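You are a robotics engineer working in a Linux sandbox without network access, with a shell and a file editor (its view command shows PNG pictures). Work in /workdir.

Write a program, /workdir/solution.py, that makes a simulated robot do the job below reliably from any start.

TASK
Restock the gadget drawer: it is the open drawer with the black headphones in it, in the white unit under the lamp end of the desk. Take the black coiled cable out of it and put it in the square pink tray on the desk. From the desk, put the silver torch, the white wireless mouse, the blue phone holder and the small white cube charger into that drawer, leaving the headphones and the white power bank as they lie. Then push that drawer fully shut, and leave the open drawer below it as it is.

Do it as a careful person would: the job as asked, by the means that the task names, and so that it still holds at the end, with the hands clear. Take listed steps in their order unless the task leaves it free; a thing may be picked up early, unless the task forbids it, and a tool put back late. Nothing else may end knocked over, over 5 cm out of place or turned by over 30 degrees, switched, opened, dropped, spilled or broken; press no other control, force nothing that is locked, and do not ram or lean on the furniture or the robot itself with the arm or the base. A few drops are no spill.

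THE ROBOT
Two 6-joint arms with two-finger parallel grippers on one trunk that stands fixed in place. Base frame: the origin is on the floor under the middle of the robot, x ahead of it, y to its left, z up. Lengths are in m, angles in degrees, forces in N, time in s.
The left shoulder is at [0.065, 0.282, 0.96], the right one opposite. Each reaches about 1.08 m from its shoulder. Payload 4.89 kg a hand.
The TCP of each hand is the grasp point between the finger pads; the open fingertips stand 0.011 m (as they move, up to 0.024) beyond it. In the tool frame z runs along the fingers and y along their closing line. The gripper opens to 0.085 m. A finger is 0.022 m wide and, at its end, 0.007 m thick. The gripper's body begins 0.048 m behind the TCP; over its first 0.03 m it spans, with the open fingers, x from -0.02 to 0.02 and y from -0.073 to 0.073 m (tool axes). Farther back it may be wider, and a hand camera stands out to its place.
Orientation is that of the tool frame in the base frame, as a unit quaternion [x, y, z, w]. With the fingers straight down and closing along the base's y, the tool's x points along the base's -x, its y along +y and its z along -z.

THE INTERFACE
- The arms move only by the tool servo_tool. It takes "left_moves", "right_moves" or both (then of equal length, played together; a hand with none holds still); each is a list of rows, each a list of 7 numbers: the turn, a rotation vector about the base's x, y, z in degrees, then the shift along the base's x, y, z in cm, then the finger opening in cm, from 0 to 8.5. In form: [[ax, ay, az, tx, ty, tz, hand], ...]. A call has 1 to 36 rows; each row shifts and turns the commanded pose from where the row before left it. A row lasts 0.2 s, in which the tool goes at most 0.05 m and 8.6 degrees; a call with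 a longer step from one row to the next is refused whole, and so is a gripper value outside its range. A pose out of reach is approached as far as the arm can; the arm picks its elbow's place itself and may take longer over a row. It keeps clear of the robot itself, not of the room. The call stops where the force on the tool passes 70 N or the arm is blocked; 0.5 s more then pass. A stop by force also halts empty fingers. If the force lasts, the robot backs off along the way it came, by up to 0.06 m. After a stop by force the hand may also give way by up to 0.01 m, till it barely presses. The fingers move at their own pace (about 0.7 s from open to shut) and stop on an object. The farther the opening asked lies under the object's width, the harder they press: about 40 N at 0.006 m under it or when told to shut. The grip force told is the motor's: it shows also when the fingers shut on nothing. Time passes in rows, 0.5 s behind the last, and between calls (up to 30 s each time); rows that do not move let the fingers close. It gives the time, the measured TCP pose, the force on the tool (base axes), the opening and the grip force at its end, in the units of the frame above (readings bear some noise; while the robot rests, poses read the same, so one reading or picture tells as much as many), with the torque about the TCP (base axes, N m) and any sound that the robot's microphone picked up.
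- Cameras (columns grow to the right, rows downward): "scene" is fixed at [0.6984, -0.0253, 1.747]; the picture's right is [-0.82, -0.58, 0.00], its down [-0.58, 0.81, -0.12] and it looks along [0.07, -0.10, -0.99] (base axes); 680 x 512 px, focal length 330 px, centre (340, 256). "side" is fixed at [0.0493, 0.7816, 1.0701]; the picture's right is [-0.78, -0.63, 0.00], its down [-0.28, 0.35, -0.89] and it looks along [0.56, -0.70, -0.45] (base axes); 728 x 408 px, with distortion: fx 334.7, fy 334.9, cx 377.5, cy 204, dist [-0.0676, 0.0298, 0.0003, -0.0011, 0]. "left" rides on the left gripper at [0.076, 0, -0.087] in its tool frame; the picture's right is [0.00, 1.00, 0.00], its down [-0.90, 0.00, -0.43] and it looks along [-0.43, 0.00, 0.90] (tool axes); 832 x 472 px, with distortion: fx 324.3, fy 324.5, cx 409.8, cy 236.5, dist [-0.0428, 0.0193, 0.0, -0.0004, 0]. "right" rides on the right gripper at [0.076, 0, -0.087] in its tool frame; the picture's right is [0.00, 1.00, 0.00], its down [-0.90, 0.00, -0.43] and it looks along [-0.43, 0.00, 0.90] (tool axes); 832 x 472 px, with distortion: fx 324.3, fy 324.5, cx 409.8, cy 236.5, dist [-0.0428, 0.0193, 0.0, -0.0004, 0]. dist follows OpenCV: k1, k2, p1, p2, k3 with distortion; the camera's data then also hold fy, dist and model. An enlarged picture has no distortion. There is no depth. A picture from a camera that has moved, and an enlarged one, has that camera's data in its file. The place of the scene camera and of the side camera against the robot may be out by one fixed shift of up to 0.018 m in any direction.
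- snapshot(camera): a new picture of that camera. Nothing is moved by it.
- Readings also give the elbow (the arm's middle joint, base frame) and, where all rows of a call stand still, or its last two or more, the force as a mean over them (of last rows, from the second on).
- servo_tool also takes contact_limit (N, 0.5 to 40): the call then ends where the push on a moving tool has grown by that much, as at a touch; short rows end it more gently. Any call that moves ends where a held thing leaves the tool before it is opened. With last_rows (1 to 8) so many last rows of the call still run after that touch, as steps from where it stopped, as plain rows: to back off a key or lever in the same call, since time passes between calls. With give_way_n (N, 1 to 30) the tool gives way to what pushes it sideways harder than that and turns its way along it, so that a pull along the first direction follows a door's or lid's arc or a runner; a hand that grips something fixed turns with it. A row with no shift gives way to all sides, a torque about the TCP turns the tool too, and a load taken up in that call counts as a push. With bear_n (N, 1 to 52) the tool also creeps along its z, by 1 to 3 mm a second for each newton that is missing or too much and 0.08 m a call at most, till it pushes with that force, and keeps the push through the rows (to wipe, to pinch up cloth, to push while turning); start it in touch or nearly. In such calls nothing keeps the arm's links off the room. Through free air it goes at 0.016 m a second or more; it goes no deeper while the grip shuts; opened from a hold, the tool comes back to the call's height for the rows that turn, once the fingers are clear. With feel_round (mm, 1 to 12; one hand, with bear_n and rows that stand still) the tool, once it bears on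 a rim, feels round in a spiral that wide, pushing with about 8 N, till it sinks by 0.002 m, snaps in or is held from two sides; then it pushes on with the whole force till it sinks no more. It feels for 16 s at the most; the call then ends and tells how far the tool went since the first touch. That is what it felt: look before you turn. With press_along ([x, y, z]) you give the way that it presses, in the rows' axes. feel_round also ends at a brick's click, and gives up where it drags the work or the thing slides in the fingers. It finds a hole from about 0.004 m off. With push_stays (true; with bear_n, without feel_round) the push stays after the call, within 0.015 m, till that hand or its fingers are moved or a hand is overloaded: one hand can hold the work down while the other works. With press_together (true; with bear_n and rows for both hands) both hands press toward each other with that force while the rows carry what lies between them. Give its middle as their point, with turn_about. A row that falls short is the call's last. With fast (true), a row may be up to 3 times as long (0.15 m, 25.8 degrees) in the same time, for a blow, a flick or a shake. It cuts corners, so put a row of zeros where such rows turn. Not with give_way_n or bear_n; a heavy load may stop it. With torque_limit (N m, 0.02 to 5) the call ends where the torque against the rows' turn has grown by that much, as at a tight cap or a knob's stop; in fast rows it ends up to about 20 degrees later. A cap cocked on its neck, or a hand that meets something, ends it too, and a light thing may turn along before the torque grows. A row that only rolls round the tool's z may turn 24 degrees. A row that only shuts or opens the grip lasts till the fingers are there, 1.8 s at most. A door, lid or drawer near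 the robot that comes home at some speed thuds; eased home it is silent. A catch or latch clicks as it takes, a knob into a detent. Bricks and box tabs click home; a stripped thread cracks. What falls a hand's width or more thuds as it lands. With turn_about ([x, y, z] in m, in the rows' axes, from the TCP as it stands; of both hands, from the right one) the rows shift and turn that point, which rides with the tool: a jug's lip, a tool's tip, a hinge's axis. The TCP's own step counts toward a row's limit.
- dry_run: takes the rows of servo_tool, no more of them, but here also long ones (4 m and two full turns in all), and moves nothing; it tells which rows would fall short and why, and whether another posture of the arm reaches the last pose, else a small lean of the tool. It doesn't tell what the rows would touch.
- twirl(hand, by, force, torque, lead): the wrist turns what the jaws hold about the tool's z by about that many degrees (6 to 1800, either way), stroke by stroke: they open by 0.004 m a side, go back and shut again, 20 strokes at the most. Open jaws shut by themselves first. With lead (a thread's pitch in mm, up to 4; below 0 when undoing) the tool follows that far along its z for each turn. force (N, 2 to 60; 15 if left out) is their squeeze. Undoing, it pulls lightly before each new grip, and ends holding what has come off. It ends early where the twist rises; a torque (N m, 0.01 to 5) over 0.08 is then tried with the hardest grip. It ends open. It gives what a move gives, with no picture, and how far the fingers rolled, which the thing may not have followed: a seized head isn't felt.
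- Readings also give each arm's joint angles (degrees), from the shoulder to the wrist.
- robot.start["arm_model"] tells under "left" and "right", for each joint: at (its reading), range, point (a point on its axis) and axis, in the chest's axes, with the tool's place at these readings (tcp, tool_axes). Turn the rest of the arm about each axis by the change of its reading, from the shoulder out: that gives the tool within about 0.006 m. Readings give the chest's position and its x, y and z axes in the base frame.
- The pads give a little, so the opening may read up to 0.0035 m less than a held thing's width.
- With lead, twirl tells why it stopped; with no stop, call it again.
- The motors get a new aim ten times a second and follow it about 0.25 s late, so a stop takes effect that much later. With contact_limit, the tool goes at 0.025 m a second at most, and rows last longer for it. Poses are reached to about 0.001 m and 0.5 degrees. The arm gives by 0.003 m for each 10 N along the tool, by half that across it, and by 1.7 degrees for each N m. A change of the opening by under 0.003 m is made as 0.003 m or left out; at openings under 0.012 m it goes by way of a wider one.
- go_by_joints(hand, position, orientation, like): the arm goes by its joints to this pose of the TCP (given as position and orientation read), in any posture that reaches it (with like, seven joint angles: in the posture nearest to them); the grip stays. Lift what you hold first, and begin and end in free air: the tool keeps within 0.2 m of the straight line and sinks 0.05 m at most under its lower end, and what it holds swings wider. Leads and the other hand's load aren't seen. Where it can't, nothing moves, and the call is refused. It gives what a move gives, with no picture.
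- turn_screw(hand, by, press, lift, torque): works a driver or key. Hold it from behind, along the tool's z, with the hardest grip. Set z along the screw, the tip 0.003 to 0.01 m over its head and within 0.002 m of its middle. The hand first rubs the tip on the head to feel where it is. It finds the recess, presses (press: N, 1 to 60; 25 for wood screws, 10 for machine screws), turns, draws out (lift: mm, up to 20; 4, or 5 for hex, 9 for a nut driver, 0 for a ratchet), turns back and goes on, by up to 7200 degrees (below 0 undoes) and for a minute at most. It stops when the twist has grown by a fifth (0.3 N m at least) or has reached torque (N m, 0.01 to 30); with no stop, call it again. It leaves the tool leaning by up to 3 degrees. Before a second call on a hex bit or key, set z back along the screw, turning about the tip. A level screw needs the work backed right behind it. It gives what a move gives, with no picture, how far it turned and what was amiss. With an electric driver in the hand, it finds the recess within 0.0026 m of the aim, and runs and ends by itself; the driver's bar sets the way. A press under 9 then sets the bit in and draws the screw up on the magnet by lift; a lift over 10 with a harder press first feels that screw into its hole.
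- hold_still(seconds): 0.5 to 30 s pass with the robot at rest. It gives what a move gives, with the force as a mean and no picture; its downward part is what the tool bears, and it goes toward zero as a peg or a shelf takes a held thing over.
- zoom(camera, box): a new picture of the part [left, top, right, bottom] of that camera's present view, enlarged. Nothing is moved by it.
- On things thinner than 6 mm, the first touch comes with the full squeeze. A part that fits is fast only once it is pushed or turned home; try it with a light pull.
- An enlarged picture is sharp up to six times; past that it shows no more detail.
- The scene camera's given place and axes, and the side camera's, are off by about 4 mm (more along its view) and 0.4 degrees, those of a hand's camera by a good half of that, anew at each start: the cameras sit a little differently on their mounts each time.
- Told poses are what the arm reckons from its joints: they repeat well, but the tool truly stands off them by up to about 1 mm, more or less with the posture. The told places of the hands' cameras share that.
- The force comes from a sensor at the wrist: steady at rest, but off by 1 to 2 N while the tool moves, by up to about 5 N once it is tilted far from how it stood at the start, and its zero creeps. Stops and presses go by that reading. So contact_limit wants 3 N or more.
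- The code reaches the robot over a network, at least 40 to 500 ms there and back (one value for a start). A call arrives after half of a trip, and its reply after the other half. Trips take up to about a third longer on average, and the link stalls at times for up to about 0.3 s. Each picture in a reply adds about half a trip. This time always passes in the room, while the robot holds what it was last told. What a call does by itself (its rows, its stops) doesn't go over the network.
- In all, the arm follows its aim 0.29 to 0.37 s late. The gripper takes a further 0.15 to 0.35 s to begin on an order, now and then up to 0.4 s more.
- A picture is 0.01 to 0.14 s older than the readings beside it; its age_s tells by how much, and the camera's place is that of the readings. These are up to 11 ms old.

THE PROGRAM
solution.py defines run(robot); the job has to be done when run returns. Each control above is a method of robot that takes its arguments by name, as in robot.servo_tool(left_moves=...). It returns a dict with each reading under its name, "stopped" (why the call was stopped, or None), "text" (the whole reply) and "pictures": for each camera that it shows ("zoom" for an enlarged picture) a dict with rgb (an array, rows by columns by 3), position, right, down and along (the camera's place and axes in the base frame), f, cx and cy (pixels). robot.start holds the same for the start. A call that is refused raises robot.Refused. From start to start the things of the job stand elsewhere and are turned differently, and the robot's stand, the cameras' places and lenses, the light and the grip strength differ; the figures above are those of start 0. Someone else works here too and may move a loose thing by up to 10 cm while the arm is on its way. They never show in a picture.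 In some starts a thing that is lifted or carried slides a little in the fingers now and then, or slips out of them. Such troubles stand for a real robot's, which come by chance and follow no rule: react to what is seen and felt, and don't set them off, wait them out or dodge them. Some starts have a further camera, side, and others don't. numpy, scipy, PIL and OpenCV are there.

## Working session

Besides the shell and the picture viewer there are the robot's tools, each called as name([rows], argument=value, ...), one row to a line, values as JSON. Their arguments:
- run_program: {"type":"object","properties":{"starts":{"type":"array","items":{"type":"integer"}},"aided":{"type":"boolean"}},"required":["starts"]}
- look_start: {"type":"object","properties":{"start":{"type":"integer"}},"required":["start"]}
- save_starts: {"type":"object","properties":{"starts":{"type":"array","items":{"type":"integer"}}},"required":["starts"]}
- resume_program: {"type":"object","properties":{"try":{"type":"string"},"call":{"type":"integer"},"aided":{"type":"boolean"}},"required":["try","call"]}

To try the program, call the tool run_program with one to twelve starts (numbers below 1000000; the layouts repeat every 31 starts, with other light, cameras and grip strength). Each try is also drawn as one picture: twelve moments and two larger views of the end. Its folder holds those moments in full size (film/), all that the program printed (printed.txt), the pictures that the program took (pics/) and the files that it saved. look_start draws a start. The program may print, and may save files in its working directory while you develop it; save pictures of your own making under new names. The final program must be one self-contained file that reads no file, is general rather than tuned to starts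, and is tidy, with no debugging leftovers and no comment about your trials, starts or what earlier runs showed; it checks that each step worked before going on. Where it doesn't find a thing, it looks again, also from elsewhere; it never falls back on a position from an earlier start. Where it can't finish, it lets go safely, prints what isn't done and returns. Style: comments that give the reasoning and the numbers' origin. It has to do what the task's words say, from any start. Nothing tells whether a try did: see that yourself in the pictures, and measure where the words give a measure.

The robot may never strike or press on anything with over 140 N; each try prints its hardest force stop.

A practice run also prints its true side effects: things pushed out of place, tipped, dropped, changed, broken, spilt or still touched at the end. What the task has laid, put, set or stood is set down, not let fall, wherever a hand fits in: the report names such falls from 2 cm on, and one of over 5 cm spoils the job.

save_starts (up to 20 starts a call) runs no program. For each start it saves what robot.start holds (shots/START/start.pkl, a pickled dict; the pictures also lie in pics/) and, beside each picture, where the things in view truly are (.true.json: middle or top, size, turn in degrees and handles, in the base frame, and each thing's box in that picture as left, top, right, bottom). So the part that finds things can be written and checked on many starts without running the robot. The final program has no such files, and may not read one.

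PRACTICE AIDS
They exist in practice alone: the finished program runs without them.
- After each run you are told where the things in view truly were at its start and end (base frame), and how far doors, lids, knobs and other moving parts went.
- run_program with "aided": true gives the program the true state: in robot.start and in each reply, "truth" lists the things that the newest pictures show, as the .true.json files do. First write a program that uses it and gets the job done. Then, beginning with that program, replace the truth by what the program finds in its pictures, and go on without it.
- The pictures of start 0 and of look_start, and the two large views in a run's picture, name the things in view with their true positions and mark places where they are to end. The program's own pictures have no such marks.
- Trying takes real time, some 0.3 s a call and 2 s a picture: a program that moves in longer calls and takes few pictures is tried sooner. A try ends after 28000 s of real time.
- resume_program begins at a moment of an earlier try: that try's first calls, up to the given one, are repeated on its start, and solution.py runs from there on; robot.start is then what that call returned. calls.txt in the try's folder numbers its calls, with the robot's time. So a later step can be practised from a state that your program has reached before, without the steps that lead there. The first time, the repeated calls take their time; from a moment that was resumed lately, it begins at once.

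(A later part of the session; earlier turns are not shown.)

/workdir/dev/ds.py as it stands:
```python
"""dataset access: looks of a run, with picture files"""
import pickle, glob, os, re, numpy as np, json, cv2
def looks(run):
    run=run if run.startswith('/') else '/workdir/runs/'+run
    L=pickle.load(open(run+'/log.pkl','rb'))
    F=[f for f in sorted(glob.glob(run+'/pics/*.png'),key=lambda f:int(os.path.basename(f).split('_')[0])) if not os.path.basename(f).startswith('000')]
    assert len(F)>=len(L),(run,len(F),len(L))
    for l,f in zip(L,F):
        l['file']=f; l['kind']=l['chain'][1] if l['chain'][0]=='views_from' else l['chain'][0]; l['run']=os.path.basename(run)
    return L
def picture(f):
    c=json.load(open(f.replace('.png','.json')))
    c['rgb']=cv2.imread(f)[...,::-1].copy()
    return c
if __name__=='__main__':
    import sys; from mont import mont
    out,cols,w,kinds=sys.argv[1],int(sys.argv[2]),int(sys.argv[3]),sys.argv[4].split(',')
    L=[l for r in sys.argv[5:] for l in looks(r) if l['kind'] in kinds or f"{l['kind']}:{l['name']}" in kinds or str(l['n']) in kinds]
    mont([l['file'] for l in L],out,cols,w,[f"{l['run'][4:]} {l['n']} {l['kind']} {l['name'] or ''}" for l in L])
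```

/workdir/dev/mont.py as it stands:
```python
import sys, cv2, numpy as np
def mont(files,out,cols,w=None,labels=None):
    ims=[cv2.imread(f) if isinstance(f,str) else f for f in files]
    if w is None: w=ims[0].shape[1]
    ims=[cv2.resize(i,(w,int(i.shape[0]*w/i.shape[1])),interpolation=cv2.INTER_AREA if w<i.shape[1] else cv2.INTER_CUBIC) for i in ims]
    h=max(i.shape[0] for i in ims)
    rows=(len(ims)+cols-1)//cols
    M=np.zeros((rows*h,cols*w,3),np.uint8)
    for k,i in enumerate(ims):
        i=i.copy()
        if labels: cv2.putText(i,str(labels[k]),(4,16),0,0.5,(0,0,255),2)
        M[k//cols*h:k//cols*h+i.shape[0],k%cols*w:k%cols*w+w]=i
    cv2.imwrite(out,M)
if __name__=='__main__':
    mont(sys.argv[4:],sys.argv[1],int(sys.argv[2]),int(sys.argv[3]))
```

```bash
cd /workdir; sed -n 318,403p dev/p1_core.py; sed -n 1,45p dev/p2a.py
```

```text
        return stance

    def within_reach(self, stance):
        """The stance, drawn toward the shoulder if need be, so that the arm is not at full stretch."""
        inward = np.r_[self.shoulder[:2] - stance[:2], np.zeros(4)]
        stances = stance + np.linspace(0, 0.15, 16)[:, None] * inward
        return stances[np.argmax(self.posture(stances)[0] < 1.5)]

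    def room(self, world, stances, opening, load=None, headroom=0.002):
        """Cost of the postures, and the least clearance of hand, wrist and load in each."""
        cost, links, _ = self.posture(stances)
        room = np.zeros(cost.shape)
        fits = np.isfinite(cost)
        balls = hand_balls(opening)
        if load is not None:
            balls = np.vstack([balls, np.c_[load, np.zeros(len(load))]])
        chosen = stances[fits]
        points = chosen[:, None, :3] + balls[:, :3] @ np.swapaxes(tool_axes(chosen), -1, -2)
        points = np.concatenate([points, links[fits]], 1)
        radius = np.r_[balls[:, 3], np.full(links.shape[-2], 0.06)]
        points[..., 2] -= radius + headroom
        room[fits] = (world.clearance(points) - radius).min(-1, initial=1.0)
        return cost, room

    def rows(self, path, step):
        """Rows for servo_tool through the stances of a path, easing in and out of each leg."""
        stances = [path[0]]
        for a, b in zip(path, path[1:]):
            size = max(np.linalg.norm(b[:3] - a[:3]) / step, np.abs(b[3:] - a[3:]).sum() / 8.0)
            if size > 0.02:
                ramp = [0.4] if size > 1.5 else []
                count = max(1, int(np.ceil(size - 2 * sum(ramp))))
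                share = np.cumsum(ramp + [1.0] * count + ramp)
                stances += [a + (b - a) * part for part in share / share[-1]]
        stances = np.array(stances if len(stances) > 1 else stances * 2)
        axes = tool_axes(stances)
        turns = Rotation.from_matrix(axes[1:] @ np.swapaxes(axes[:-1], 1, 2))
        return np.c_[turns.as_rotvec(degrees=True), np.diff(stances[:, :3], axis=0) * 100,
                     np.full(len(turns), self.opening * 100)].tolist()

    def can_follow(self, path):
        """Asks the robot itself, which knows its own body better than the model above."""
        rows = self.rows(path, 0.045)
        if len(rows) > 36:
            rows = self.merged(rows, -(-len(rows) // 36))
        reply = self.link.robot.dry_run(**{f"{self.name}_moves": rows})
        return "fall short" not in reply["text"]

    @staticmethod
    def merged(rows, count):
        result = []
        for first in range(0, len(rows), count):
            part = np.array(rows[first:first + count])
            turn = Rotation.identity()
            for row in part:
                turn = Rotation.from_rotvec(row[:3], degrees=True) * turn
            result.append([*turn.as_rotvec(degrees=True), *part[:, 3:6].sum(0), part[-1, 6]])
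        return np.array(result).tolist()

    def follow(self, path, step=0.045, **options):
        """Moves through the stances. False if the robot stopped or fell short on the way."""
        rows = self.rows([self.stance] + [self.unwound(stance) for stance in path], step)
        for first in range(0, len(rows), 36):
            reply = self.link.servo(**{f"{self.name}_moves": rows[first:first + 36]}, **options)
            if reply["stopped"] or "out of reach" in reply["text"]:
                return False
        return True

    def set_opening(self, opening):
        self.opening = float(np.clip(opening, 0, 0.085))
        self.link.servo(**{f"{self.name}_moves": [[0, 0, 0, 0, 0, 0, self.opening * 100]]})

    def grips(self):
        """Whether the fingers press on something. Shut, they also press on each other."""
        return self.reading("gripper_force") > 2 and self.reading("gripper_width") > 0.003


class Link:
    """The robot, with its latest readings."""

    def __init__(self, robot):
        self.robot, self.state = robot, robot.start

    def servo(self, **arguments):
        self.state = self.robot.servo_tool(**arguments)
        return self.state


# ----------------------------------------------------------------------------------------------
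# Pictures. Places in a level plane are complex numbers x + iy here, which keeps turning short.
# ----------------------------------------------------------------------------------------------
def as_complex(xy):
    xy = np.asarray(xy, np.float32)
    return xy[..., 0] + 1j * xy[..., 1]


def ramp(value, low, high):
    return np.clip((value - low) / (high - low), 0, 1)


def blurred(image, sigma):
    return cv2.GaussianBlur(image, (0, 0), sigma)


class Camera:
    """A hand's camera. It sits a few millimetres off its told place; its own fingers show how."""
    MOUNT = np.array([0.076, 0, -0.087])
    AXES = np.array([[0, 1, 0], [-0.9026, 0, -0.4305], [-0.4305, 0, 0.9026]])
    # Edges of an open finger's pad as they appear in pictures, in the tool frame: from, to, and
    # the way to the brighter side.
    PAD_EDGES = np.array([[[-0.0126, 0.0435, -0.020], [-0.0126, 0.0435, 0.007], [-1, 0, 0]],
                          [[-0.0070, 0.0435, 0.0128], [0.0070, 0.0435, 0.0128], [0, 0, 1]],
                          [[0.0085, 0.0457, -0.022], [0.0085, 0.0457, 0.007], [0, 1, 0]],
                          [[0.0045, 0.0465, -0.0242], [0.0045, 0.0495, -0.0242], [1, 0, 0]]])

    def __init__(self, picture):
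        self.focal = np.array([picture["f"], picture.get("fy", picture["f"])])
        self.centre = np.array([picture["cx"], picture["cy"]])
        self.distortion = picture.get("dist", [0.0] * 5)
        self.shift = np.zeros(3)
        self.samples = []

    def pixels(self, rays):
        x, y, depth = np.moveaxis(rays, -1, 0)
        x, y = (np.clip(value / np.maximum(depth, 1e-3), -2, 2) for value in (x, y))
        k1, k2, p1, p2, k3 = self.distortion
        r2 = x * x + y * y
        bulge = 1 + r2 * (k1 + r2 * (k2 + r2 * k3)) + 2 * (p1 * y + p2 * x)
        pixels = np.stack([x * bulge + p2 * r2, y * bulge + p1 * r2], -1) * self.focal + self.centre
        return pixels.astype(np.float32)
```

```bash
cd /workdir; cat dev/p3_plan.py
```

```text
# ----------------------------------------------------------------------------------------------
# Planning: how to take a thing, where to lay it, and the way between
# ----------------------------------------------------------------------------------------------
HOVER = 0.12                  # from here the hand's camera sees all of the thing under it
TIP_GAP = 0.0025              # left under the fingertips: just over the error of heights and poses
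LEAST_ROOM = 0.002            # one cell of the height map
CLUTTER_HEIGHT = 0.022        # taken for pens, notes and whatever else lies on the desk
RELEASE = 0.012               # the fingers open by this much to let go


class Room:
    """What the pictures have shown so far."""

    def __init__(self):
        self.drawer = None    # the drawer's frame
        self.desk = None      # the same axes, at the desk's edge
        self.poses = {}
        self.set_down = set()     # things that a hand set down where they lie
        self.clutter = np.zeros(HeightMap.SHAPE, bool)            # all other things on the desk

    def floor_at(self, pose):
        if pose[2] < DESK_Z:
            return DRAWER_Z
        in_tray = TRAY in self.poses and (abs(to_local(self.poses[TRAY], pose)) < TRAY_HALF).all()
        return DESK_Z + TRAY_FLOOR * in_tray

    def heights(self, without=None, clutter=True):
        world = HeightMap()
        if clutter:
            world.add_mask(self.clutter, DESK_Z + CLUTTER_HEIGHT)
        world.add(self.desk, rectangle(0, 1, -2, 2), DESK_Z)
        world.add(self.drawer, rectangle(0, FRONT_THICK, -FRONT_HALF, FRONT_HALF), FRONT_Z)
        for side in (-1, 1):
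            world.add(self.drawer, rectangle(0, 1, side * INNER_HALF, side * OUTER_HALF), WALL_Z)
        for name, pose in self.poses.items():
            thing = THINGS[name]
            if name == TRAY and without != TRAY:
                inner = thing.outline - np.sign(thing.outline) * TRAY_WALL
                world.add(pose, np.vstack([thing.outline, thing.outline[:1], inner, inner[:1]]),
                          pose[2] + thing.height)
            elif name != without:
                world.add(pose, thing.outline, pose[2] + thing.height)
        return world

    def is_home(self, name):
        """Whether the thing was last seen lying wholly on the floor of its place."""
        pose = self.poses.get(name)
        if pose is None:
            return False
        outline = to_world(pose, THINGS[name].outline)
        if name == CABLE:
            inside = abs(to_local(self.poses[TRAY], outline)) < TRAY_HALF
            return inside.all() and pose[2] < DESK_Z + 2 * TRAY_FLOOR
        x, y = to_local(self.drawer, outline).T
        return pose[2] < DRAWER_Z + 0.005 and x.min() > 0 and abs(y).max() < OUTER_HALF


def tightness(room):
    """Cost of little clearance: none from 12 mm on, well over what the cameras may be out by."""
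    return np.where(room < LEAST_ROOM, np.inf, (np.maximum(0, 0.012 - room) / 0.004) ** 2)


@dataclass
class Grasp:
    name: str
    pose: np.ndarray          # of the thing when the hand has this stance
    stance: np.ndarray
    width: float
    opening: float
    cost: float

    @property
    def level(self):
        """The stance without its roll: the pads stand the thing square between them."""
        return self.stance * [1, 1, 1, 1, 1, 0]

    def stances_for(self, poses):
        """The stances that bring the held thing to these poses."""
        poses = np.asarray(poses, float)
        stances = np.tile(self.level, poses.shape[:-1] + (1,))
        stances[..., :2] = to_world(poses, to_local(self.pose, self.stance))
        stances[..., 2:4] += poses[..., 2:4] - self.pose[2:4]
        return stances

    def pose_at(self, stance):
        """Where the held thing is when the hand has another stance."""
        pose = self.pose + (stance - self.stance)[..., :4]
        pose[..., :2] = stance[..., :2] - turned(to_local(self.pose, self.stance), pose[..., 3])
        return pose

    @property
    def load(self):
        """The thing's outline in the tool frame, as high as the fingertips."""
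        outline = to_world(self.pose, along_outline(THINGS[self.name].outline, 0.008))
        return (at_height(outline, self.pose[2] + TIP_GAP) - self.stance[:3]) @ tool_axes(self.level)


def grasps(arm, name, pose, world, each=3):
    """The best few ways to take the thing by each hold and from each side, cheapest first."""
    thing, found = THINGS[name], []
    rolls = np.arange(-thing.most_roll, thing.most_roll + 1, 7)
    for hold, flip in itertools.product(thing.holds, (0, 180)):
        angles = grid([pose[3] + hold.turn + flip], np.arange(-35, 36, 7), rolls)
        point = np.r_[to_world(pose, hold.point[:2]), pose[2] + hold.point[2]]
        aims = np.c_[np.tile(point, (len(angles), 1)), angles]
        up = tool_axes(aims)[:, 2]
        options = []
        for spare in (0.024, 0.017, 0.011):
            opening = min(hold.width + spare, 0.085)
            tips = np.vstack([hand_balls(opening), hand_balls(hold.width)])[:, :3]
            lowest = hold.point[2] + (up @ tips.T).min(1)
            stances = backed(aims, (lowest - TIP_GAP) / up[:, 2])
            way_in = [backed(stances, by) for by in (0, 0.015, 0.03, HOVER)]
            cost, room = arm.room(world, np.stack(way_in + [raised(stances, 0.04)]), opening)
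            room[0] = np.minimum(room[0], 2 * arm.room(world, stances, hold.width)[1])
            cost = (cost.max(0) + tightness(room.min(0)) + tightness(spare / 2) + hold.cost
                    + (angles[:, 1] / 25) ** 2 + (3 * angles[:, 2] / max(thing.most_roll, 1)) ** 2)
            options.append((cost, stances, np.full(len(cost), opening)))
        cost, stances, opening = map(np.concatenate, zip(*options))
        pitches = set()
        for k in np.argsort(cost)[:np.isfinite(cost).sum()]:
            # Other pitches matter later, in reaching the place where the thing is laid.
            if all(abs(stances[k, 4] - pitch) > 10 for pitch in pitches) and len(pitches) < each:
                pitches.add(stances[k, 4])
                found.append(Grasp(name, pose, stances[k], hold.width, opening[k], cost[k]))
    return sorted(found, key=lambda grasp: grasp.cost)


def lookout(arms, pose, world):
    """The arm and the stance that best give a close picture of a place; None if neither reaches."""
    angles = grid(np.arange(0, 360, 30), np.arange(-35, 36, 7), [0])
    stances = backed(np.c_[np.tile(pose[:3] + [0, 0, 0.025], (len(angles), 1)), angles], HOVER)
    costs = [cost + tightness(room - 0.015) + (angles[:, 1] / 25) ** 2 + abs(wrap(angles[:, 0])) / 180
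             for cost, room in (arm.room(world, stances, 0.085) for arm in arms)]
    which, best = np.unravel_index(np.argmin(costs), np.shape(costs))
    return (arms[which], stances[best]) if np.isfinite(costs[which][best]) else (None, None)


def free_poses(name, frame, local, world, cost, most=1200):
    """Of poses given in a frame, those where the thing has room, with their costs."""
    poses = np.c_[to_world(frame, local[:, :2]), np.full(len(local), frame[2]),
                  local[:, 2] + frame[3]]
    outline = along_outline(THINGS[name].outline, 0.008)
    points, z = np.vstack([outline, outline[::3] / 2]), frame[2] + TRAY_FLOOR / 2
    room = in_parts(lambda some: world.clearance(at_height(to_world(some[:, None], points), z)).min(1), poses)
    cost = cost + tightness(room) - 20 * np.minimum(room, 0.025)
    best = np.argsort(cost)[:min(most, np.isfinite(cost).sum())]
    return poses[best], cost[best]


def home_poses(name, room, world):
    if name == CABLE:
        steps = np.arange(-0.02, 0.0201, 0.002)
        local = grid(steps, steps, np.arange(0, 360, 6.0))
        tray = room.poses[TRAY] + [0, 0, TRAY_FLOOR, 0]
        return free_poses(name, tray, local, world, 0.0)
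    # Lying along the drawer's travel, the torch cannot roll when the drawer is pushed.
    local = grid(np.arange(0.04, 0.32, 0.006), np.arange(-0.12, 0.121, 0.006), [0, 90, 180, 270])
    cost = (np.linalg.norm(local[:, :2] - THINGS[name].slot, axis=1) / 0.04
            + (local[:, 2] % 180 > 0) * {TORCH: 5.0, MOUSE: 1.0}.get(name, 0.0))
    return free_poses(name, room.drawer, local, world, cost)


def relay_poses(name, room, world, giver, taker):
    """Free places on the desk where one arm can lay the thing and the other can take it."""
    local = grid(np.arange(0.03, 0.26, 0.01), np.arange(-0.55, 0.1, 0.01), np.arange(0, 360, 20.0))
    outline = turned(THINGS[name].outline, local[:, 2:])
    local = local[local[:, 0] + outline[..., 0].min(1) > 0.012]          # all of it on the desk
    places = to_world(room.desk, local[:, :2])
    reach = np.max([np.linalg.norm(places - arm.shoulder[:2], axis=1) for arm in (giver, taker)], 0)
    cost = np.maximum(0, reach - 0.85) / 0.04 + np.maximum(0, 0.08 - local[:, 0]) / 0.03
    poses, cost = free_poses(name, room.desk, local, world, cost, 600)
    hold = THINGS[name].holds[0]
    points = at_height(to_world(poses, hold.point[:2]), DESK_Z + tip_reach(hold.width) + TIP_GAP)
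    taking = np.full(len(poses), np.inf)
    for flip, pitch in itertools.product((0, 180), (-28, -14, 0, 14, 28)):
        stances = np.c_[points, poses[:, 3] + hold.turn + flip, np.tile([pitch, 0], (len(poses), 1))]
        posture, space = taker.room(world, stances, min(hold.width + 0.024, 0.085))
        taking = np.minimum(taking, posture + tightness(space) + (pitch / 25) ** 2)
    best = np.argsort(cost + taking)[:np.isfinite(taking).sum()]
    return poses[best], (cost + taking)[best]


def placings(arm, grasp, targets, world):
    """Cost of laying the held thing at each of the target poses."""
    poses, cost = targets
    stances = grasp.stances_for(poses)
    posture, room = arm.room(world, np.stack([stances, raised(stances, 0.07)]),
                             grasp.width + RELEASE)
    return cost + posture.max(0) + tightness(room.min(0))


def routes(arm, room, start, goal, levels):
    """Ways from one stance to another, the lowest first: up, across and down.

    The hand leaves and enters the drawer in a shaft far enough out for the wrist to pass the
    desk's edge, and crosses the edge over the drawer, so a load is never over the floor.
    """
    start, goal = arm.unwound(start), arm.unwound(goal)
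    over_walls = FRONT_Z + 0.09

    def at(stance, z, xy=None):
        return np.r_[stance[:2] if xy is None else xy, z, stance[3:]]

    low = [stance[2] < DESK_Z for stance in (start, goal)]
    if all(low):
        yield [start, goal]
        for z in (DRAWER_Z + 0.09, DRAWER_Z + 0.13, DRAWER_Z + 0.17, over_walls):
            yield [start, at(start, max(start[2], z)), at(goal, max(goal[2], z)), goal]
    for level, out in itertools.product(levels, (None, 0.21, 0.16, 0.12)[:1 + 3 * any(low)]):
        legs = []
        for stance, is_low in zip((start, goal), low):
            if is_low:
                shaft = stance[:2] if out is None else to_world(room.desk, [-out, 0.03])
                z = max(stance[2], over_walls)
                legs.append([stance, at(stance, z), at(stance, z, shaft), at(stance, level, shaft)])
            else:
                rise = max(0.0, level - stance[2])
                legs.append([stance, backed(stance, rise / -tool_axes(stance)[2, 2])])
        a, b = legs[0][-1], legs[1][-1]
        middle = (a + b) / 2
        x, y = to_local(room.desk, middle)
        passes = [(max(x, 0.1), y), (x, y), (min(x, 0.06), y), (x + 0.06, y)]
        if any(low):
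            y = to_local(room.desk, b if low[0] else a)[1]
            passes = [(x, np.clip(y, -side, side))
                      for x, side in [(0.06, 0.06), (0.1, 0.06), (0.03, 0.08), (0.0, 0.09)]]
        # Upright, a hand can turn where a leaning one lacks the reach.
        for leaning, place in itertools.product((1, 0), passes):
            via = np.r_[to_world(room.desk, place), middle[2:4], middle[4:] * leaning]
            yield legs[0] + [via] + legs[1][::-1]


def sampled(path, spacing):
    stances = [path[0]]
    for a, b in zip(path, path[1:]):
        count = 1 + int((np.linalg.norm(b[:3] - a[:3]) + np.abs(b - a)[3:].sum() / 400) / spacing)
        stances += list(np.linspace(a, b, count + 1)[1:])
    return np.array(stances[1:])


def is_clear(arm, world, path, opening, load=None):
    """Whether all of a path is in reach, with 15 mm round the hand once it is on its way."""
    stances = sampled(path, 0.015)
    cost, room = arm.room(world, stances, opening, load, headroom=0.015)
    # Straight over its ends the way is as free as the ends are, and those are checked apart.
    at_ends = np.any([(np.linalg.norm(stances[:, :2] - end[:2], axis=1) < 0.02)
                      & (abs(stances[:, 3:] - end[3:]).sum(1) < 6) & (stances[:, 2] < end[2] + 0.15)
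                      for end in (path[0], path[-1])], 0)
    # A hand may stand just outside the model's cautious limits, and still has to get away.
    setting_out = np.linalg.norm(stances[:, :3] - path[0][:3], axis=1) < 0.02
    return (setting_out | np.isfinite(cost) & (at_ends | (room > 0.015))).all()


def hazard(room, world, path, load):
    """Cost of a way for a load that may slip: its height, and how far it is over things or floor."""
    stances = sampled(path, 0.015)
    stances = stances[stances[:, 2] > DESK_Z]
    if not len(stances):
        return 0.0
    points = stances[:, None, :3] + load @ np.swapaxes(tool_axes(stances), -1, -2)
    over_things = (world.clearance(at_height(points[..., :2], DESK_Z + 0.005)) < 0.008).any(1)
    x, y = to_local(room.desk, stances).T
    over_floor = (x < 0.03) & (abs(y) > 0.11)
    return 0.1 * over_things.sum() + 0.4 * over_floor.sum() + 30 * (stances[:, 2].max() - DESK_Z)


def route(arm, room, world, start, goal, held=None, accept=lambda path: True):
    """The first clear way. A load is carried low, and where it can be over the bare desk."""
    opening, load = (held.width, held.load) if held else (arm.opening, None)
    paths = routes(arm, room, start, goal, (0.79, 0.815, 0.85, 0.92, 1.02)[0 if held else 2:])
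    if held:
        paths = sorted(paths, key=lambda path: hazard(room, world, path, load))
    return next((path for path in paths
                 if is_clear(arm, world, path, opening, load) and accept(path)), None)


def transfers(arm, name, pose, targets, world):
    """(cost, grasp, target) for moving a thing with one arm, cheapest first."""
    found = []
    for grasp in grasps(arm, name, pose, world):
        # A hand that has come to look keeps its stance unless another is clearly better.
        turn = abs(arm.unwound(grasp.stance) - arm.stance)[3:].sum()
        cost = grasp.cost + min(turn / 30, 1.5)
        if not len(targets[0]) or found and cost + targets[1][0] > min(found)[0] + 3:
            continue
        costs = cost + placings(arm, grasp, targets, world)
        if np.isfinite(costs.min()):
            found.append((costs.min(), len(found), grasp, targets[0][costs.argmin()]))
    return [(cost, grasp, target) for cost, _, grasp, target in sorted(found)]


def lifted(arm, grasp, world):
    """The stance just after the pick: up, and a little away from whatever the thing lay against."""
    shifts = np.vstack([[0, 0], circle(0, 0, 0.006, 8)])
    stances = raised(grasp.stance, 0.006) + np.c_[shifts, np.zeros((len(shifts), 4))]
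    cost, room = arm.room(world, stances, grasp.width, grasp.load)
    return stances[np.argmin(cost - 1000 * np.minimum(room, 0.006))]
```

```bash
cd /workdir; cat dev/p4_job.py; cat dev/build.py; cat dev/vt.py; cat dev/ed.py
```

```text
# ----------------------------------------------------------------------------------------------
# The job
# ----------------------------------------------------------------------------------------------
TOUCH = 4.0                   # N: over the 1 to 2 N that the wrist sensor is off by in motion
ATTEMPTS = 10                 # for each thing; a relay, a slip or a moved thing each use up one
LOOK_Z = 1.02                 # the fingertips then pass over the bottle, the tallest thing


class Job:
    def __init__(self, robot):
        self.link = Link(robot)
        self.left, self.right = self.arms = Arm("left", self.link), Arm("right", self.link)
        self.room = Room()
        self.eyes = Eyes(self.link, self.room)
        self.failed_grasps = []
        self.carried = set()
        self.drawer_shut = False

    # Moving ---------------------------------------------------------------------------------
    def travel(self, arm, goal, held=None):
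        path = route(arm, self.room, self.room.heights(), arm.stance, goal, held, arm.can_follow)
        if path is None:
            raise Stuck(f"the {arm.name} hand has no clear way")
        self.move(arm, path[1:], held, 0.028 if held else 0.045)

    def move(self, arm, path, held=None, step=0.045):
        done = arm.follow(path, step)
        self.check_grip(arm, held)
        if not done:
            raise Stuck(f"the {arm.name} hand was stopped on its way")

    def check_grip(self, arm, held):
        if held and not arm.grips():
            raise Stuck(f"the {THINGS[held.name].title} slipped out of the fingers")

    def park(self, arm):
        goal = np.array([0.45, 1.3 * arm.shoulder[1], 1.0, 0, 0, 0])
        if np.linalg.norm(arm.stance[:3] - goal[:3]) > 0.01:
            self.travel(arm, goal)

    def make_room_for(self, arm):
        self.park(self.right if arm is self.left else self.left)

    # Looking --------------------------------------------------------------------------------
    def views_from(self, arm, stances):
        """Pictures from those of the stances that the hand can get to."""
        self.make_room_for(arm)
        arm.opening = 0.085
        views = []
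        for stance in stances:
            try:
                self.travel(arm, arm.within_reach(stance))
            except Stuck:
                continue
            views.append(self.eyes.look(arm))
        return views

    def find_furniture(self):
        """From high over where the robot faces, so no knowledge of the room is needed."""
        views = []
        for x, y, pitch in [(0.60, 0.25, -22), (0.68, 0.25, 0), (0.62, 0.10, -10), (0.62, 0.40, -10)]:
            self.move(self.left, [np.array([x, y, LOOK_Z, 0, pitch, 0])])
            views.append(self.eyes.look(self.left))
            if len(views) > 1 and self.eyes.find_furniture(views):
                return
        raise Stuck("the desk and its open drawer were not found")

    def over_desk(self, x, y, pitch):
        return np.r_[to_world(self.room.desk, [x, y]), LOOK_Z, self.room.desk[3], pitch, 0]

    def over_drawer(self, x, y, z, pitch):
        return np.r_[to_world(self.room.drawer, [x, y]), z, self.room.drawer[3], pitch, 0]

    def survey_desk(self, names, turn=0):
        """Both cameras see the whole desk, at a slant: from straight above, it glares."""
        ahead, pitch = [(0.05, 15), (0.12, 5), (-0.02, 25)][turn]
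        views = []
        for arm, places in ((self.left, (0.05, -0.17, -0.38)), (self.right, (-0.3, -0.55, -0.77))):
            views += self.views_from(arm, [self.over_desk(ahead, y, pitch) for y in places])
        if views:
            self.follow_leads(self.eyes.survey_desk(views, names))
            self.eyes.mark_clutter(views)

    def survey_drawer(self, names, turn=0):
        side = (0, 0.06, -0.06)[turn]
        views = self.views_from(self.left, [self.over_drawer(0.24, side, 0.72, -22),
                                            self.over_drawer(0.22, side, 0.55, -15)])
        if views:
            self.follow_leads(self.eyes.survey_drawer(views, names))

    def follow_leads(self, leads):
        """What lies far off or behind the tray is hard to make out, so a close look decides."""
        for name, lead in leads:
            arm, stance = lookout(self.arms, lead, self.room.heights())
            if arm and name not in self.room.poses:
                for view in self.views_from(arm, [stance]):
                    self.eyes.inspect(name, view, lead)

    def search(self, name, near=None):
        """Looks for a thing thrice over. One that was carried may have fallen on either side."""
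        surveys = [self.survey_desk, self.survey_drawer]
        if name not in self.carried:
            surveys = [surveys[name == CABLE]]
        elif near is not None and to_local(self.room.desk, near)[0] < 0:
            surveys.reverse()
        for turn in range(3):
            for survey in surveys:
                if name not in self.room.poses:
                    survey({name}, turn)
            if name in self.room.poses:
                return
            self.eyes.misses.append(name)
        raise Lost(f"the {THINGS[name].title} was not found")

    # Taking and laying ----------------------------------------------------------------------
    def targets(self, arm, name, world):
        """Only the left arm reaches into the drawer; the right one lays things where it can."""
        if arm is self.left:
            return home_poses(name, self.room, world)
        return relay_poses(name, self.room, world, self.right, self.left)

    def plan(self, name, clutter=True):
        world, pose = self.room.heights(name, clutter), self.room.poses[name]
        options = []
        # A relay is one more chance to drop the thing, and a second relay seldom gains anything.
        for arm, extra in ((self.left, 0.0), (self.right, 5.0 + 15 * (name in self.room.set_down))):
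            if not options or options[0][0] > extra:
                options += [(cost + extra + 4 * self.failures_like(grasp), arm, grasp, target)
                            for cost, grasp, target
                            in transfers(arm, name, pose, self.targets(arm, name, world), world)]
                options.sort(key=lambda option: option[0])
        for _, arm, grasp, target in options:
            if route(arm, self.room, world, raised(grasp.stance, 0.05),
                     raised(grasp.stances_for(target), 0.055), grasp):
                return arm, grasp
        if clutter:
            # Most clutter is flatter than it is taken to be, and the fingers come down by touch.
            return self.plan(name, clutter=False)
        raise Stuck(f"neither arm can take the {THINGS[name].title} where it lies")

    def failures_like(self, grasp):
        return sum(np.linalg.norm(stance[:3] - grasp.stance[:3]) < 0.012
                   and abs(wrap(stance - grasp.stance)[3:]).sum() < 20
                   for stance in self.failed_grasps)

    def approach(self, name):
        """Brings a hand just over the thing, planning anew as long as it is seen elsewhere."""
        arm, grasp = self.plan(name)
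        for _ in range(5):
            self.failed_grasps.append(grasp.stance)
            self.make_room_for(arm)
            arm.opening = 0.085
            self.travel(arm, backed(grasp.stance, HOVER))
            self.look_again(arm, name)
            self.failed_grasps.pop()
            came, (arm, grasp) = arm, self.plan(name)
            change = abs(arm.unwound(backed(grasp.stance, HOVER)) - came.stance)
            if arm is came and change[:3].max() < 0.04 and change[3:].max() < 20:
                # A last look from just over it shows whether it has been moved meanwhile.
                arm.opening = grasp.opening
                self.move(arm, [backed(grasp.stance, THINGS[name].height + 0.02)], step=0.03)
                if self.eyes.still_there(name, self.eyes.look(arm)):
                    return arm, grasp
                self.move(arm, [backed(grasp.stance, HOVER)])
        raise Stuck(f"the {THINGS[name].title} is not seen twice in one place")

    def look_again(self, arm, name):
        self.eyes.update(name, self.eyes.look(arm))
        if name not in self.room.poses:
            raise Stuck(f"the {THINGS[name].title} is not where it was")

    def take(self, name):
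        arm, grasp = self.approach(name)
        self.failed_grasps.append(grasp.stance)
        arm.follow([grasp.stance], 0.004, contact_limit=TOUCH)
        if np.linalg.norm(arm.stance[:3] - grasp.stance[:3]) > 0.005:
            raise Stuck(f"the fingers met something on their way to the {THINGS[name].title}")
        arm.set_opening(grasp.width - 0.013)
        if not -0.006 < arm.reading("gripper_width") - grasp.width < 0.005:
            self.eyes.forget(name, mistaken=not arm.grips())
            raise Stuck(f"the fingers did not close on the {THINGS[name].title} as they should")
        self.failed_grasps.pop()
        self.carried.add(name)
        grasp.stance = arm.stance
        self.eyes.forget(name)
        clear = lifted(arm, grasp, self.room.heights())
        self.move(arm, [clear, raised(clear, 0.024)], grasp, step=0.015)
        return arm, grasp

    def lay(self, arm, held):
        """Sets the held thing down by touch; where it meets something too high, tries beside."""
        blocked, heights, looked = [], [], False
        for _ in range(8):
            world = self.room.heights()
            poses, cost = self.targets(arm, held.name, world)
            for pose in blocked:
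                apart = np.linalg.norm(poses[:, :2] - pose[:2], axis=1)
                cost = cost + 6 * (apart < (0.005 if held.name == CABLE else 0.025))
            turn = abs(wrap(held.stances_for(poses)[:, 3] - arm.stance[3]))
            cost = placings(arm, held, (poses, cost + looked * np.minimum(turn / 30, 1.5)), world)
            if not np.isfinite(cost).any():
                break
            target = poses[cost.argmin()]
            stance = held.stances_for(target)
            above = raised(stance, 0.055)
            change = abs(arm.unwound(above) - arm.stance)
            if not looked or change[:3].max() > 0.04 or change[3:].max() > 20:
                self.travel(arm, above, held)
                self.eyes.update_held(held, arm.stance, self.eyes.look(arm))
                looked = True
                continue
            self.move(arm, [above, raised(stance, 0.04)], held, step=0.02)
            arm.follow([raised(stance, -0.006)], 0.004, contact_limit=TOUCH)
            self.check_grip(arm, held)
            # A thing may have slid down in the fingers. By less than any obstacle is high, it has;
            # and by more, if it touches equally early in another place.
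            early = arm.stance[2] - stance[2]
            if early < 0.013 or early < 0.022 and any(abs(early - other) < 0.002 for other in heights):
                self.release(arm, held, target)
                return
            blocked.append(target)
            heights.append(early)
            looked = False
        raise Stuck(f"no free place was found for the {THINGS[held.name].title}")

    def release(self, arm, held, target):
        stance = arm.stance
        arm.set_opening(arm.reading("gripper_width") + RELEASE)
        self.room.poses[held.name] = target
        self.room.set_down.add(held.name)
        self.move(arm, [raised(stance, 0.05)], step=0.015)
        self.move(arm, [backed(raised(stance, 0.05), HOVER - 0.04)])
        self.eyes.confirm(held.name, self.eyes.look(arm))

    def let_go(self):
        """Leaves both hands empty and clear; what one still holds is set down under it."""
        for arm in self.arms:
            if arm.grips():
                floor = DESK_Z if to_local(self.room.desk, arm.stance)[0] > 0 else DRAWER_Z
                arm.follow([raised(arm.stance, floor + 0.02 - arm.stance[2])], 0.005,
                           contact_limit=TOUCH)
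                arm.set_opening(arm.reading("gripper_width") + RELEASE)
            height = arm.stance[2] - (DESK_Z if arm.stance[2] > DESK_Z else DRAWER_Z)
            if height < 0.1:
                arm.follow([raised(arm.stance, 0.11 - height)], 0.02)

    def bring(self, name):
        """Sets a thing down in its place. One that has merely fallen there is taken up again."""
        near, troubles = None, []
        for _ in range(ATTEMPTS):
            arm = None
            try:
                for needed in (name, TRAY)[:1 + (name == CABLE)]:
                    self.search(needed, near)
                if self.room.is_home(name) and name in self.room.set_down:
                    return
                near = self.room.poses[name]
                arm, held = self.take(name)
                self.lay(arm, held)
            except Stuck as trouble:
                print(f"Trouble: {trouble}")
                troubles.append(str(trouble))
                near = near if arm is None else arm.stance
                self.let_go()
                if isinstance(trouble, Lost) or troubles.count(str(trouble)) > 3:
                    return
                self.eyes.forget(name)

    # Shutting the drawer --------------------------------------------------------------------
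    def shut_drawer(self):
        arm, drawer = self.left, self.room.drawer
        shut = to_local(drawer, self.room.desk)[0] + OVERHANG        # where its face ends up

        def at(x, z, pitch, y=0.0):
            return np.r_[to_world(drawer, [x, y]), z, drawer[3], pitch, 0]

        # The wrist has to stay off the robot's own plate, so the hand comes down leaning back.
        self.make_room_for(arm)
        arm.opening = 0.0
        world = self.room.heights()
        self.travel(arm, at(min(0.15, shut - 0.17), 0.53, -15))
        for gap, y, pitch in itertools.product((0.05, 0.04, 0.03), (0, -0.13, -0.19), (-15, -30, -40)):
            path = [arm.stance, at(0.08, 0.49, pitch, y), at(-gap, 0.47, pitch, y),
                    at(-gap, 0.41, pitch, y), at(-gap - 0.005, 0.385, pitch / 2, y),
                    at(-gap, 0.385, 0)]
            if arm.room(world, sampled(path, 0.004), 0.0)[1].min() > 0.006 and arm.can_follow(path):
                self.move(arm, path[1:], step=0.03)
                break
        else:
            raise Stuck("the hand cannot get in front of the drawer")
        # The side of the fingers pushes until the wrist nears the desk, then their tips do.
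        side, tips = 0.011, 0.025
        self.move(arm, [at(0.0, 0.385, 0)], step=0.004)
        self.move(arm, [at(shut - 0.15 - side, 0.385, 0)], step=0.01)
        self.move(arm, [at(shut - 0.20, 0.385, 0), at(shut - 0.20, 0.36, 45)], step=0.02)
        self.move(arm, [at(shut - 0.165, 0.36, 45)], step=0.005)
        # Eased home, and pressed harder only if it is felt or seen to stop short of the unit's face.
        for push in (15, 30, 40):
            self.move(arm, [at(shut - tips - 0.03, 0.36, 45)], step=0.01)
            arm.follow([at(shut - tips + 0.02, 0.36, 45)], 0.0012, contact_limit=push)
            felt = shut - tips - to_local(drawer, arm.stance)[0]
            self.move(arm, [at(shut - 0.16, 0.40, 45), at(shut - 0.19, 0.56, 0)], step=0.03)
            self.drawer_shut = max(felt, self.eyes.drawer_gap(self.eyes.look(arm))) < 0.008
            if self.drawer_shut:
                return
            self.move(arm, [at(shut - 0.16, 0.40, 45)], step=0.03)

    # All of it ------------------------------------------------------------------------------
    def work(self):
        self.find_furniture()
        for turn in range(2):
            for survey, names in ((self.survey_desk, {TRAY, MUG, BOTTLE, *GADGETS}),
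                                  (self.survey_drawer, {CABLE, HEADPHONES, POWER_BANK})):
                if names - set(self.room.poses):
                    survey(names - set(self.room.poses), turn)
        for name in (CABLE, *GADGETS):
            self.bring(name)
        # A thing that was in the way may be gone by now, and one laid down may have been moved.
        if self.room.is_home(CABLE):
            y = to_local(self.room.desk, self.room.poses[TRAY])[1]
            for view in self.views_from(self.left, [self.over_desk(0.05, y, 15)]):
                self.eyes.confirm(CABLE, view)
        for name in (CABLE, *GADGETS):
            self.bring(name)
        if all(self.room.is_home(name) for name in (CABLE, *GADGETS)):
            self.shut_drawer()

    def undone(self):
        steps = []
        for name in (CABLE, *GADGETS):
            place = "pink tray" if name == CABLE else "drawer"
            if not self.room.is_home(name):
                steps.append(f"the {THINGS[name].title} is not in the {place}")
            elif name not in self.room.set_down:
                steps.append(f"the {THINGS[name].title} fell into the {place} and was not laid anew")
        return steps + ["the drawer is not shut"] * (not self.drawer_shut)


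def run(robot):
    job = Job(robot)
    try:
        job.work()
        for arm in job.arms:
            job.park(arm)
    except (Stuck, robot.Refused) as trouble:
        print(f"Giving up: {trouble}")
        if job.room.desk is not None:
            job.let_go()
    undone = job.undone()
    print("Not done: " + "; ".join(undone) if undone else "The drawer is restocked and shut.")
import sys
mode=sys.argv[1]
s=''.join(open(f'/workdir/dev/{p}.py').read() for p in ('p1_core','p2a','p2b','p2c','p3_plan','p4_job'))
if mode!='final': s+=f'\n_AID={mode=="aid"}\n'+open('/workdir/dev/aid.py').read()
compile(s,'solution.py','exec')
open(sys.argv[2] if sys.argv[2:] else '/workdir/solution.py','w').write(s)
print(mode,len(s.split('\n')),'lines')
import sys,time,glob,os; sys.path.insert(0,'/workdir/dev')
import numpy; numpy.set_printoptions(suppress=True,linewidth=200,precision=4)
for f in ('p1_core','p2a','p2b','p2c','p3_plan'): exec(open(f'/workdir/dev/{f}.py').read())
import ds
from mont import mont
import pickle
_C=pickle.load(open('/tmp/cams.pkl','rb')) if os.path.exists('/tmp/cams.pkl') else {}
def view(l):
    k=(l['run'],l['arm']); p=ds.picture(l['file']); c=Camera(p)
    if k not in _C:
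        for m in [m for m in ds.looks(l['run']) if m['arm']==l['arm']][:3]: c.calibrate(ds.picture(m['file']))
        _C[k]=c.shift; pickle.dump(_C,open('/tmp/cams.pkl','wb'))
    c.shift=_C[k]
    return View(c,p,l['width'])
def u8(a): return (np.clip(a,0,1)*255).astype(np.uint8)
def tile(ims,cols,out):
    h=max(i.shape[0] for i in ims); w=max(i.shape[1] for i in ims)
    o=np.zeros((-(-len(ims)//cols)*h,cols*w,3),np.uint8)
    for k,i in enumerate(ims):
        if i.ndim==2: i=np.dstack([i]*3)
        o[k//cols*h:k//cols*h+i.shape[0],k%cols*w:k%cols*w+i.shape[1]]=i
    cv2.imwrite(out,o[...,::-1])
def edgepic(e):
    hsv=np.dstack([(np.angle(e)%(2*np.pi))/(2*np.pi)*179,np.full(e.shape,255),np.clip(abs(e),0,1)*255]).astype(np.uint8)
    return cv2.cvtColor(hsv,cv2.COLOR_HSV2RGB)
exec(open('/workdir/dev/aid.py').read().split("class _Robot")[0].split("np.set_printoptions")[1].split('\n',1)[1])
RUNS=[os.path.basename(r) for r in sorted(glob.glob('/workdir/runs/0*')) if os.path.exists(r+'/log.pkl') and 9<=int(os.path.basename(r)[:3])<=int(os.environ.get("LAST",12))]
def size(name): return np.linalg.norm(THINGS[name].outline,axis=1).max()
def sheet_at(v,p,r=.17):
    z=DESK_Z if p[2]>.6 else DRAWER_Z; sh=Sheet(v,z,p[:2]-r,p[:2]+r)
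    x,y=np.meshgrid(*(np.arange(a,b,.001) for a,b in zip(p[:2]-r,p[:2]+r))); sh.rgb=cv2.remap(v.rgb.astype(np.float32),v.project(np.stack([x,y,np.full_like(x,z)],-1)),None,cv2.INTER_LINEAR); return sh
def draw(sh,parts,pose,im=None,k=3,col=(255,0,0)):
    if im is None: im=cv2.resize(u8(sh.rgb*.75),None,fx=k,fy=k,interpolation=cv2.INTER_CUBIC)
    class Spy:
        altitude=sh.altitude; soft=False
        def read(s,name,places,soft=False):
            if name=='seen':
                for q in ((places+sh.nadir-sh.corner)/sh.pixel).ravel(): cv2.circle(im,(int((q.real+.5)*k),int((q.imag+.5)*k)),1,col,-1)
            return sh.read(name,places)
    p=np.array(pose,np.float32)[None]
    for part in parts: part.rate(Spy(),as_complex(p)[:,None]-sh.nadir,np.exp(1j*np.radians(p[:,3:])),p[:,2:3]-np.float32(sh.z))
    return im
import os; os.chdir('/workdir/dev')
def sub(p,a,b):
    s=open(p).read(); assert s.count(a)==1,(p,a,s.count(a)); open(p,'w').write(s.replace(a,b))
def between(p,a,b,new):
    s=open(p).read(); i=s.index(a); j=s.index(b,i) if b else len(s); open(p,'w').write(s[:i]+new+s[j:])
```

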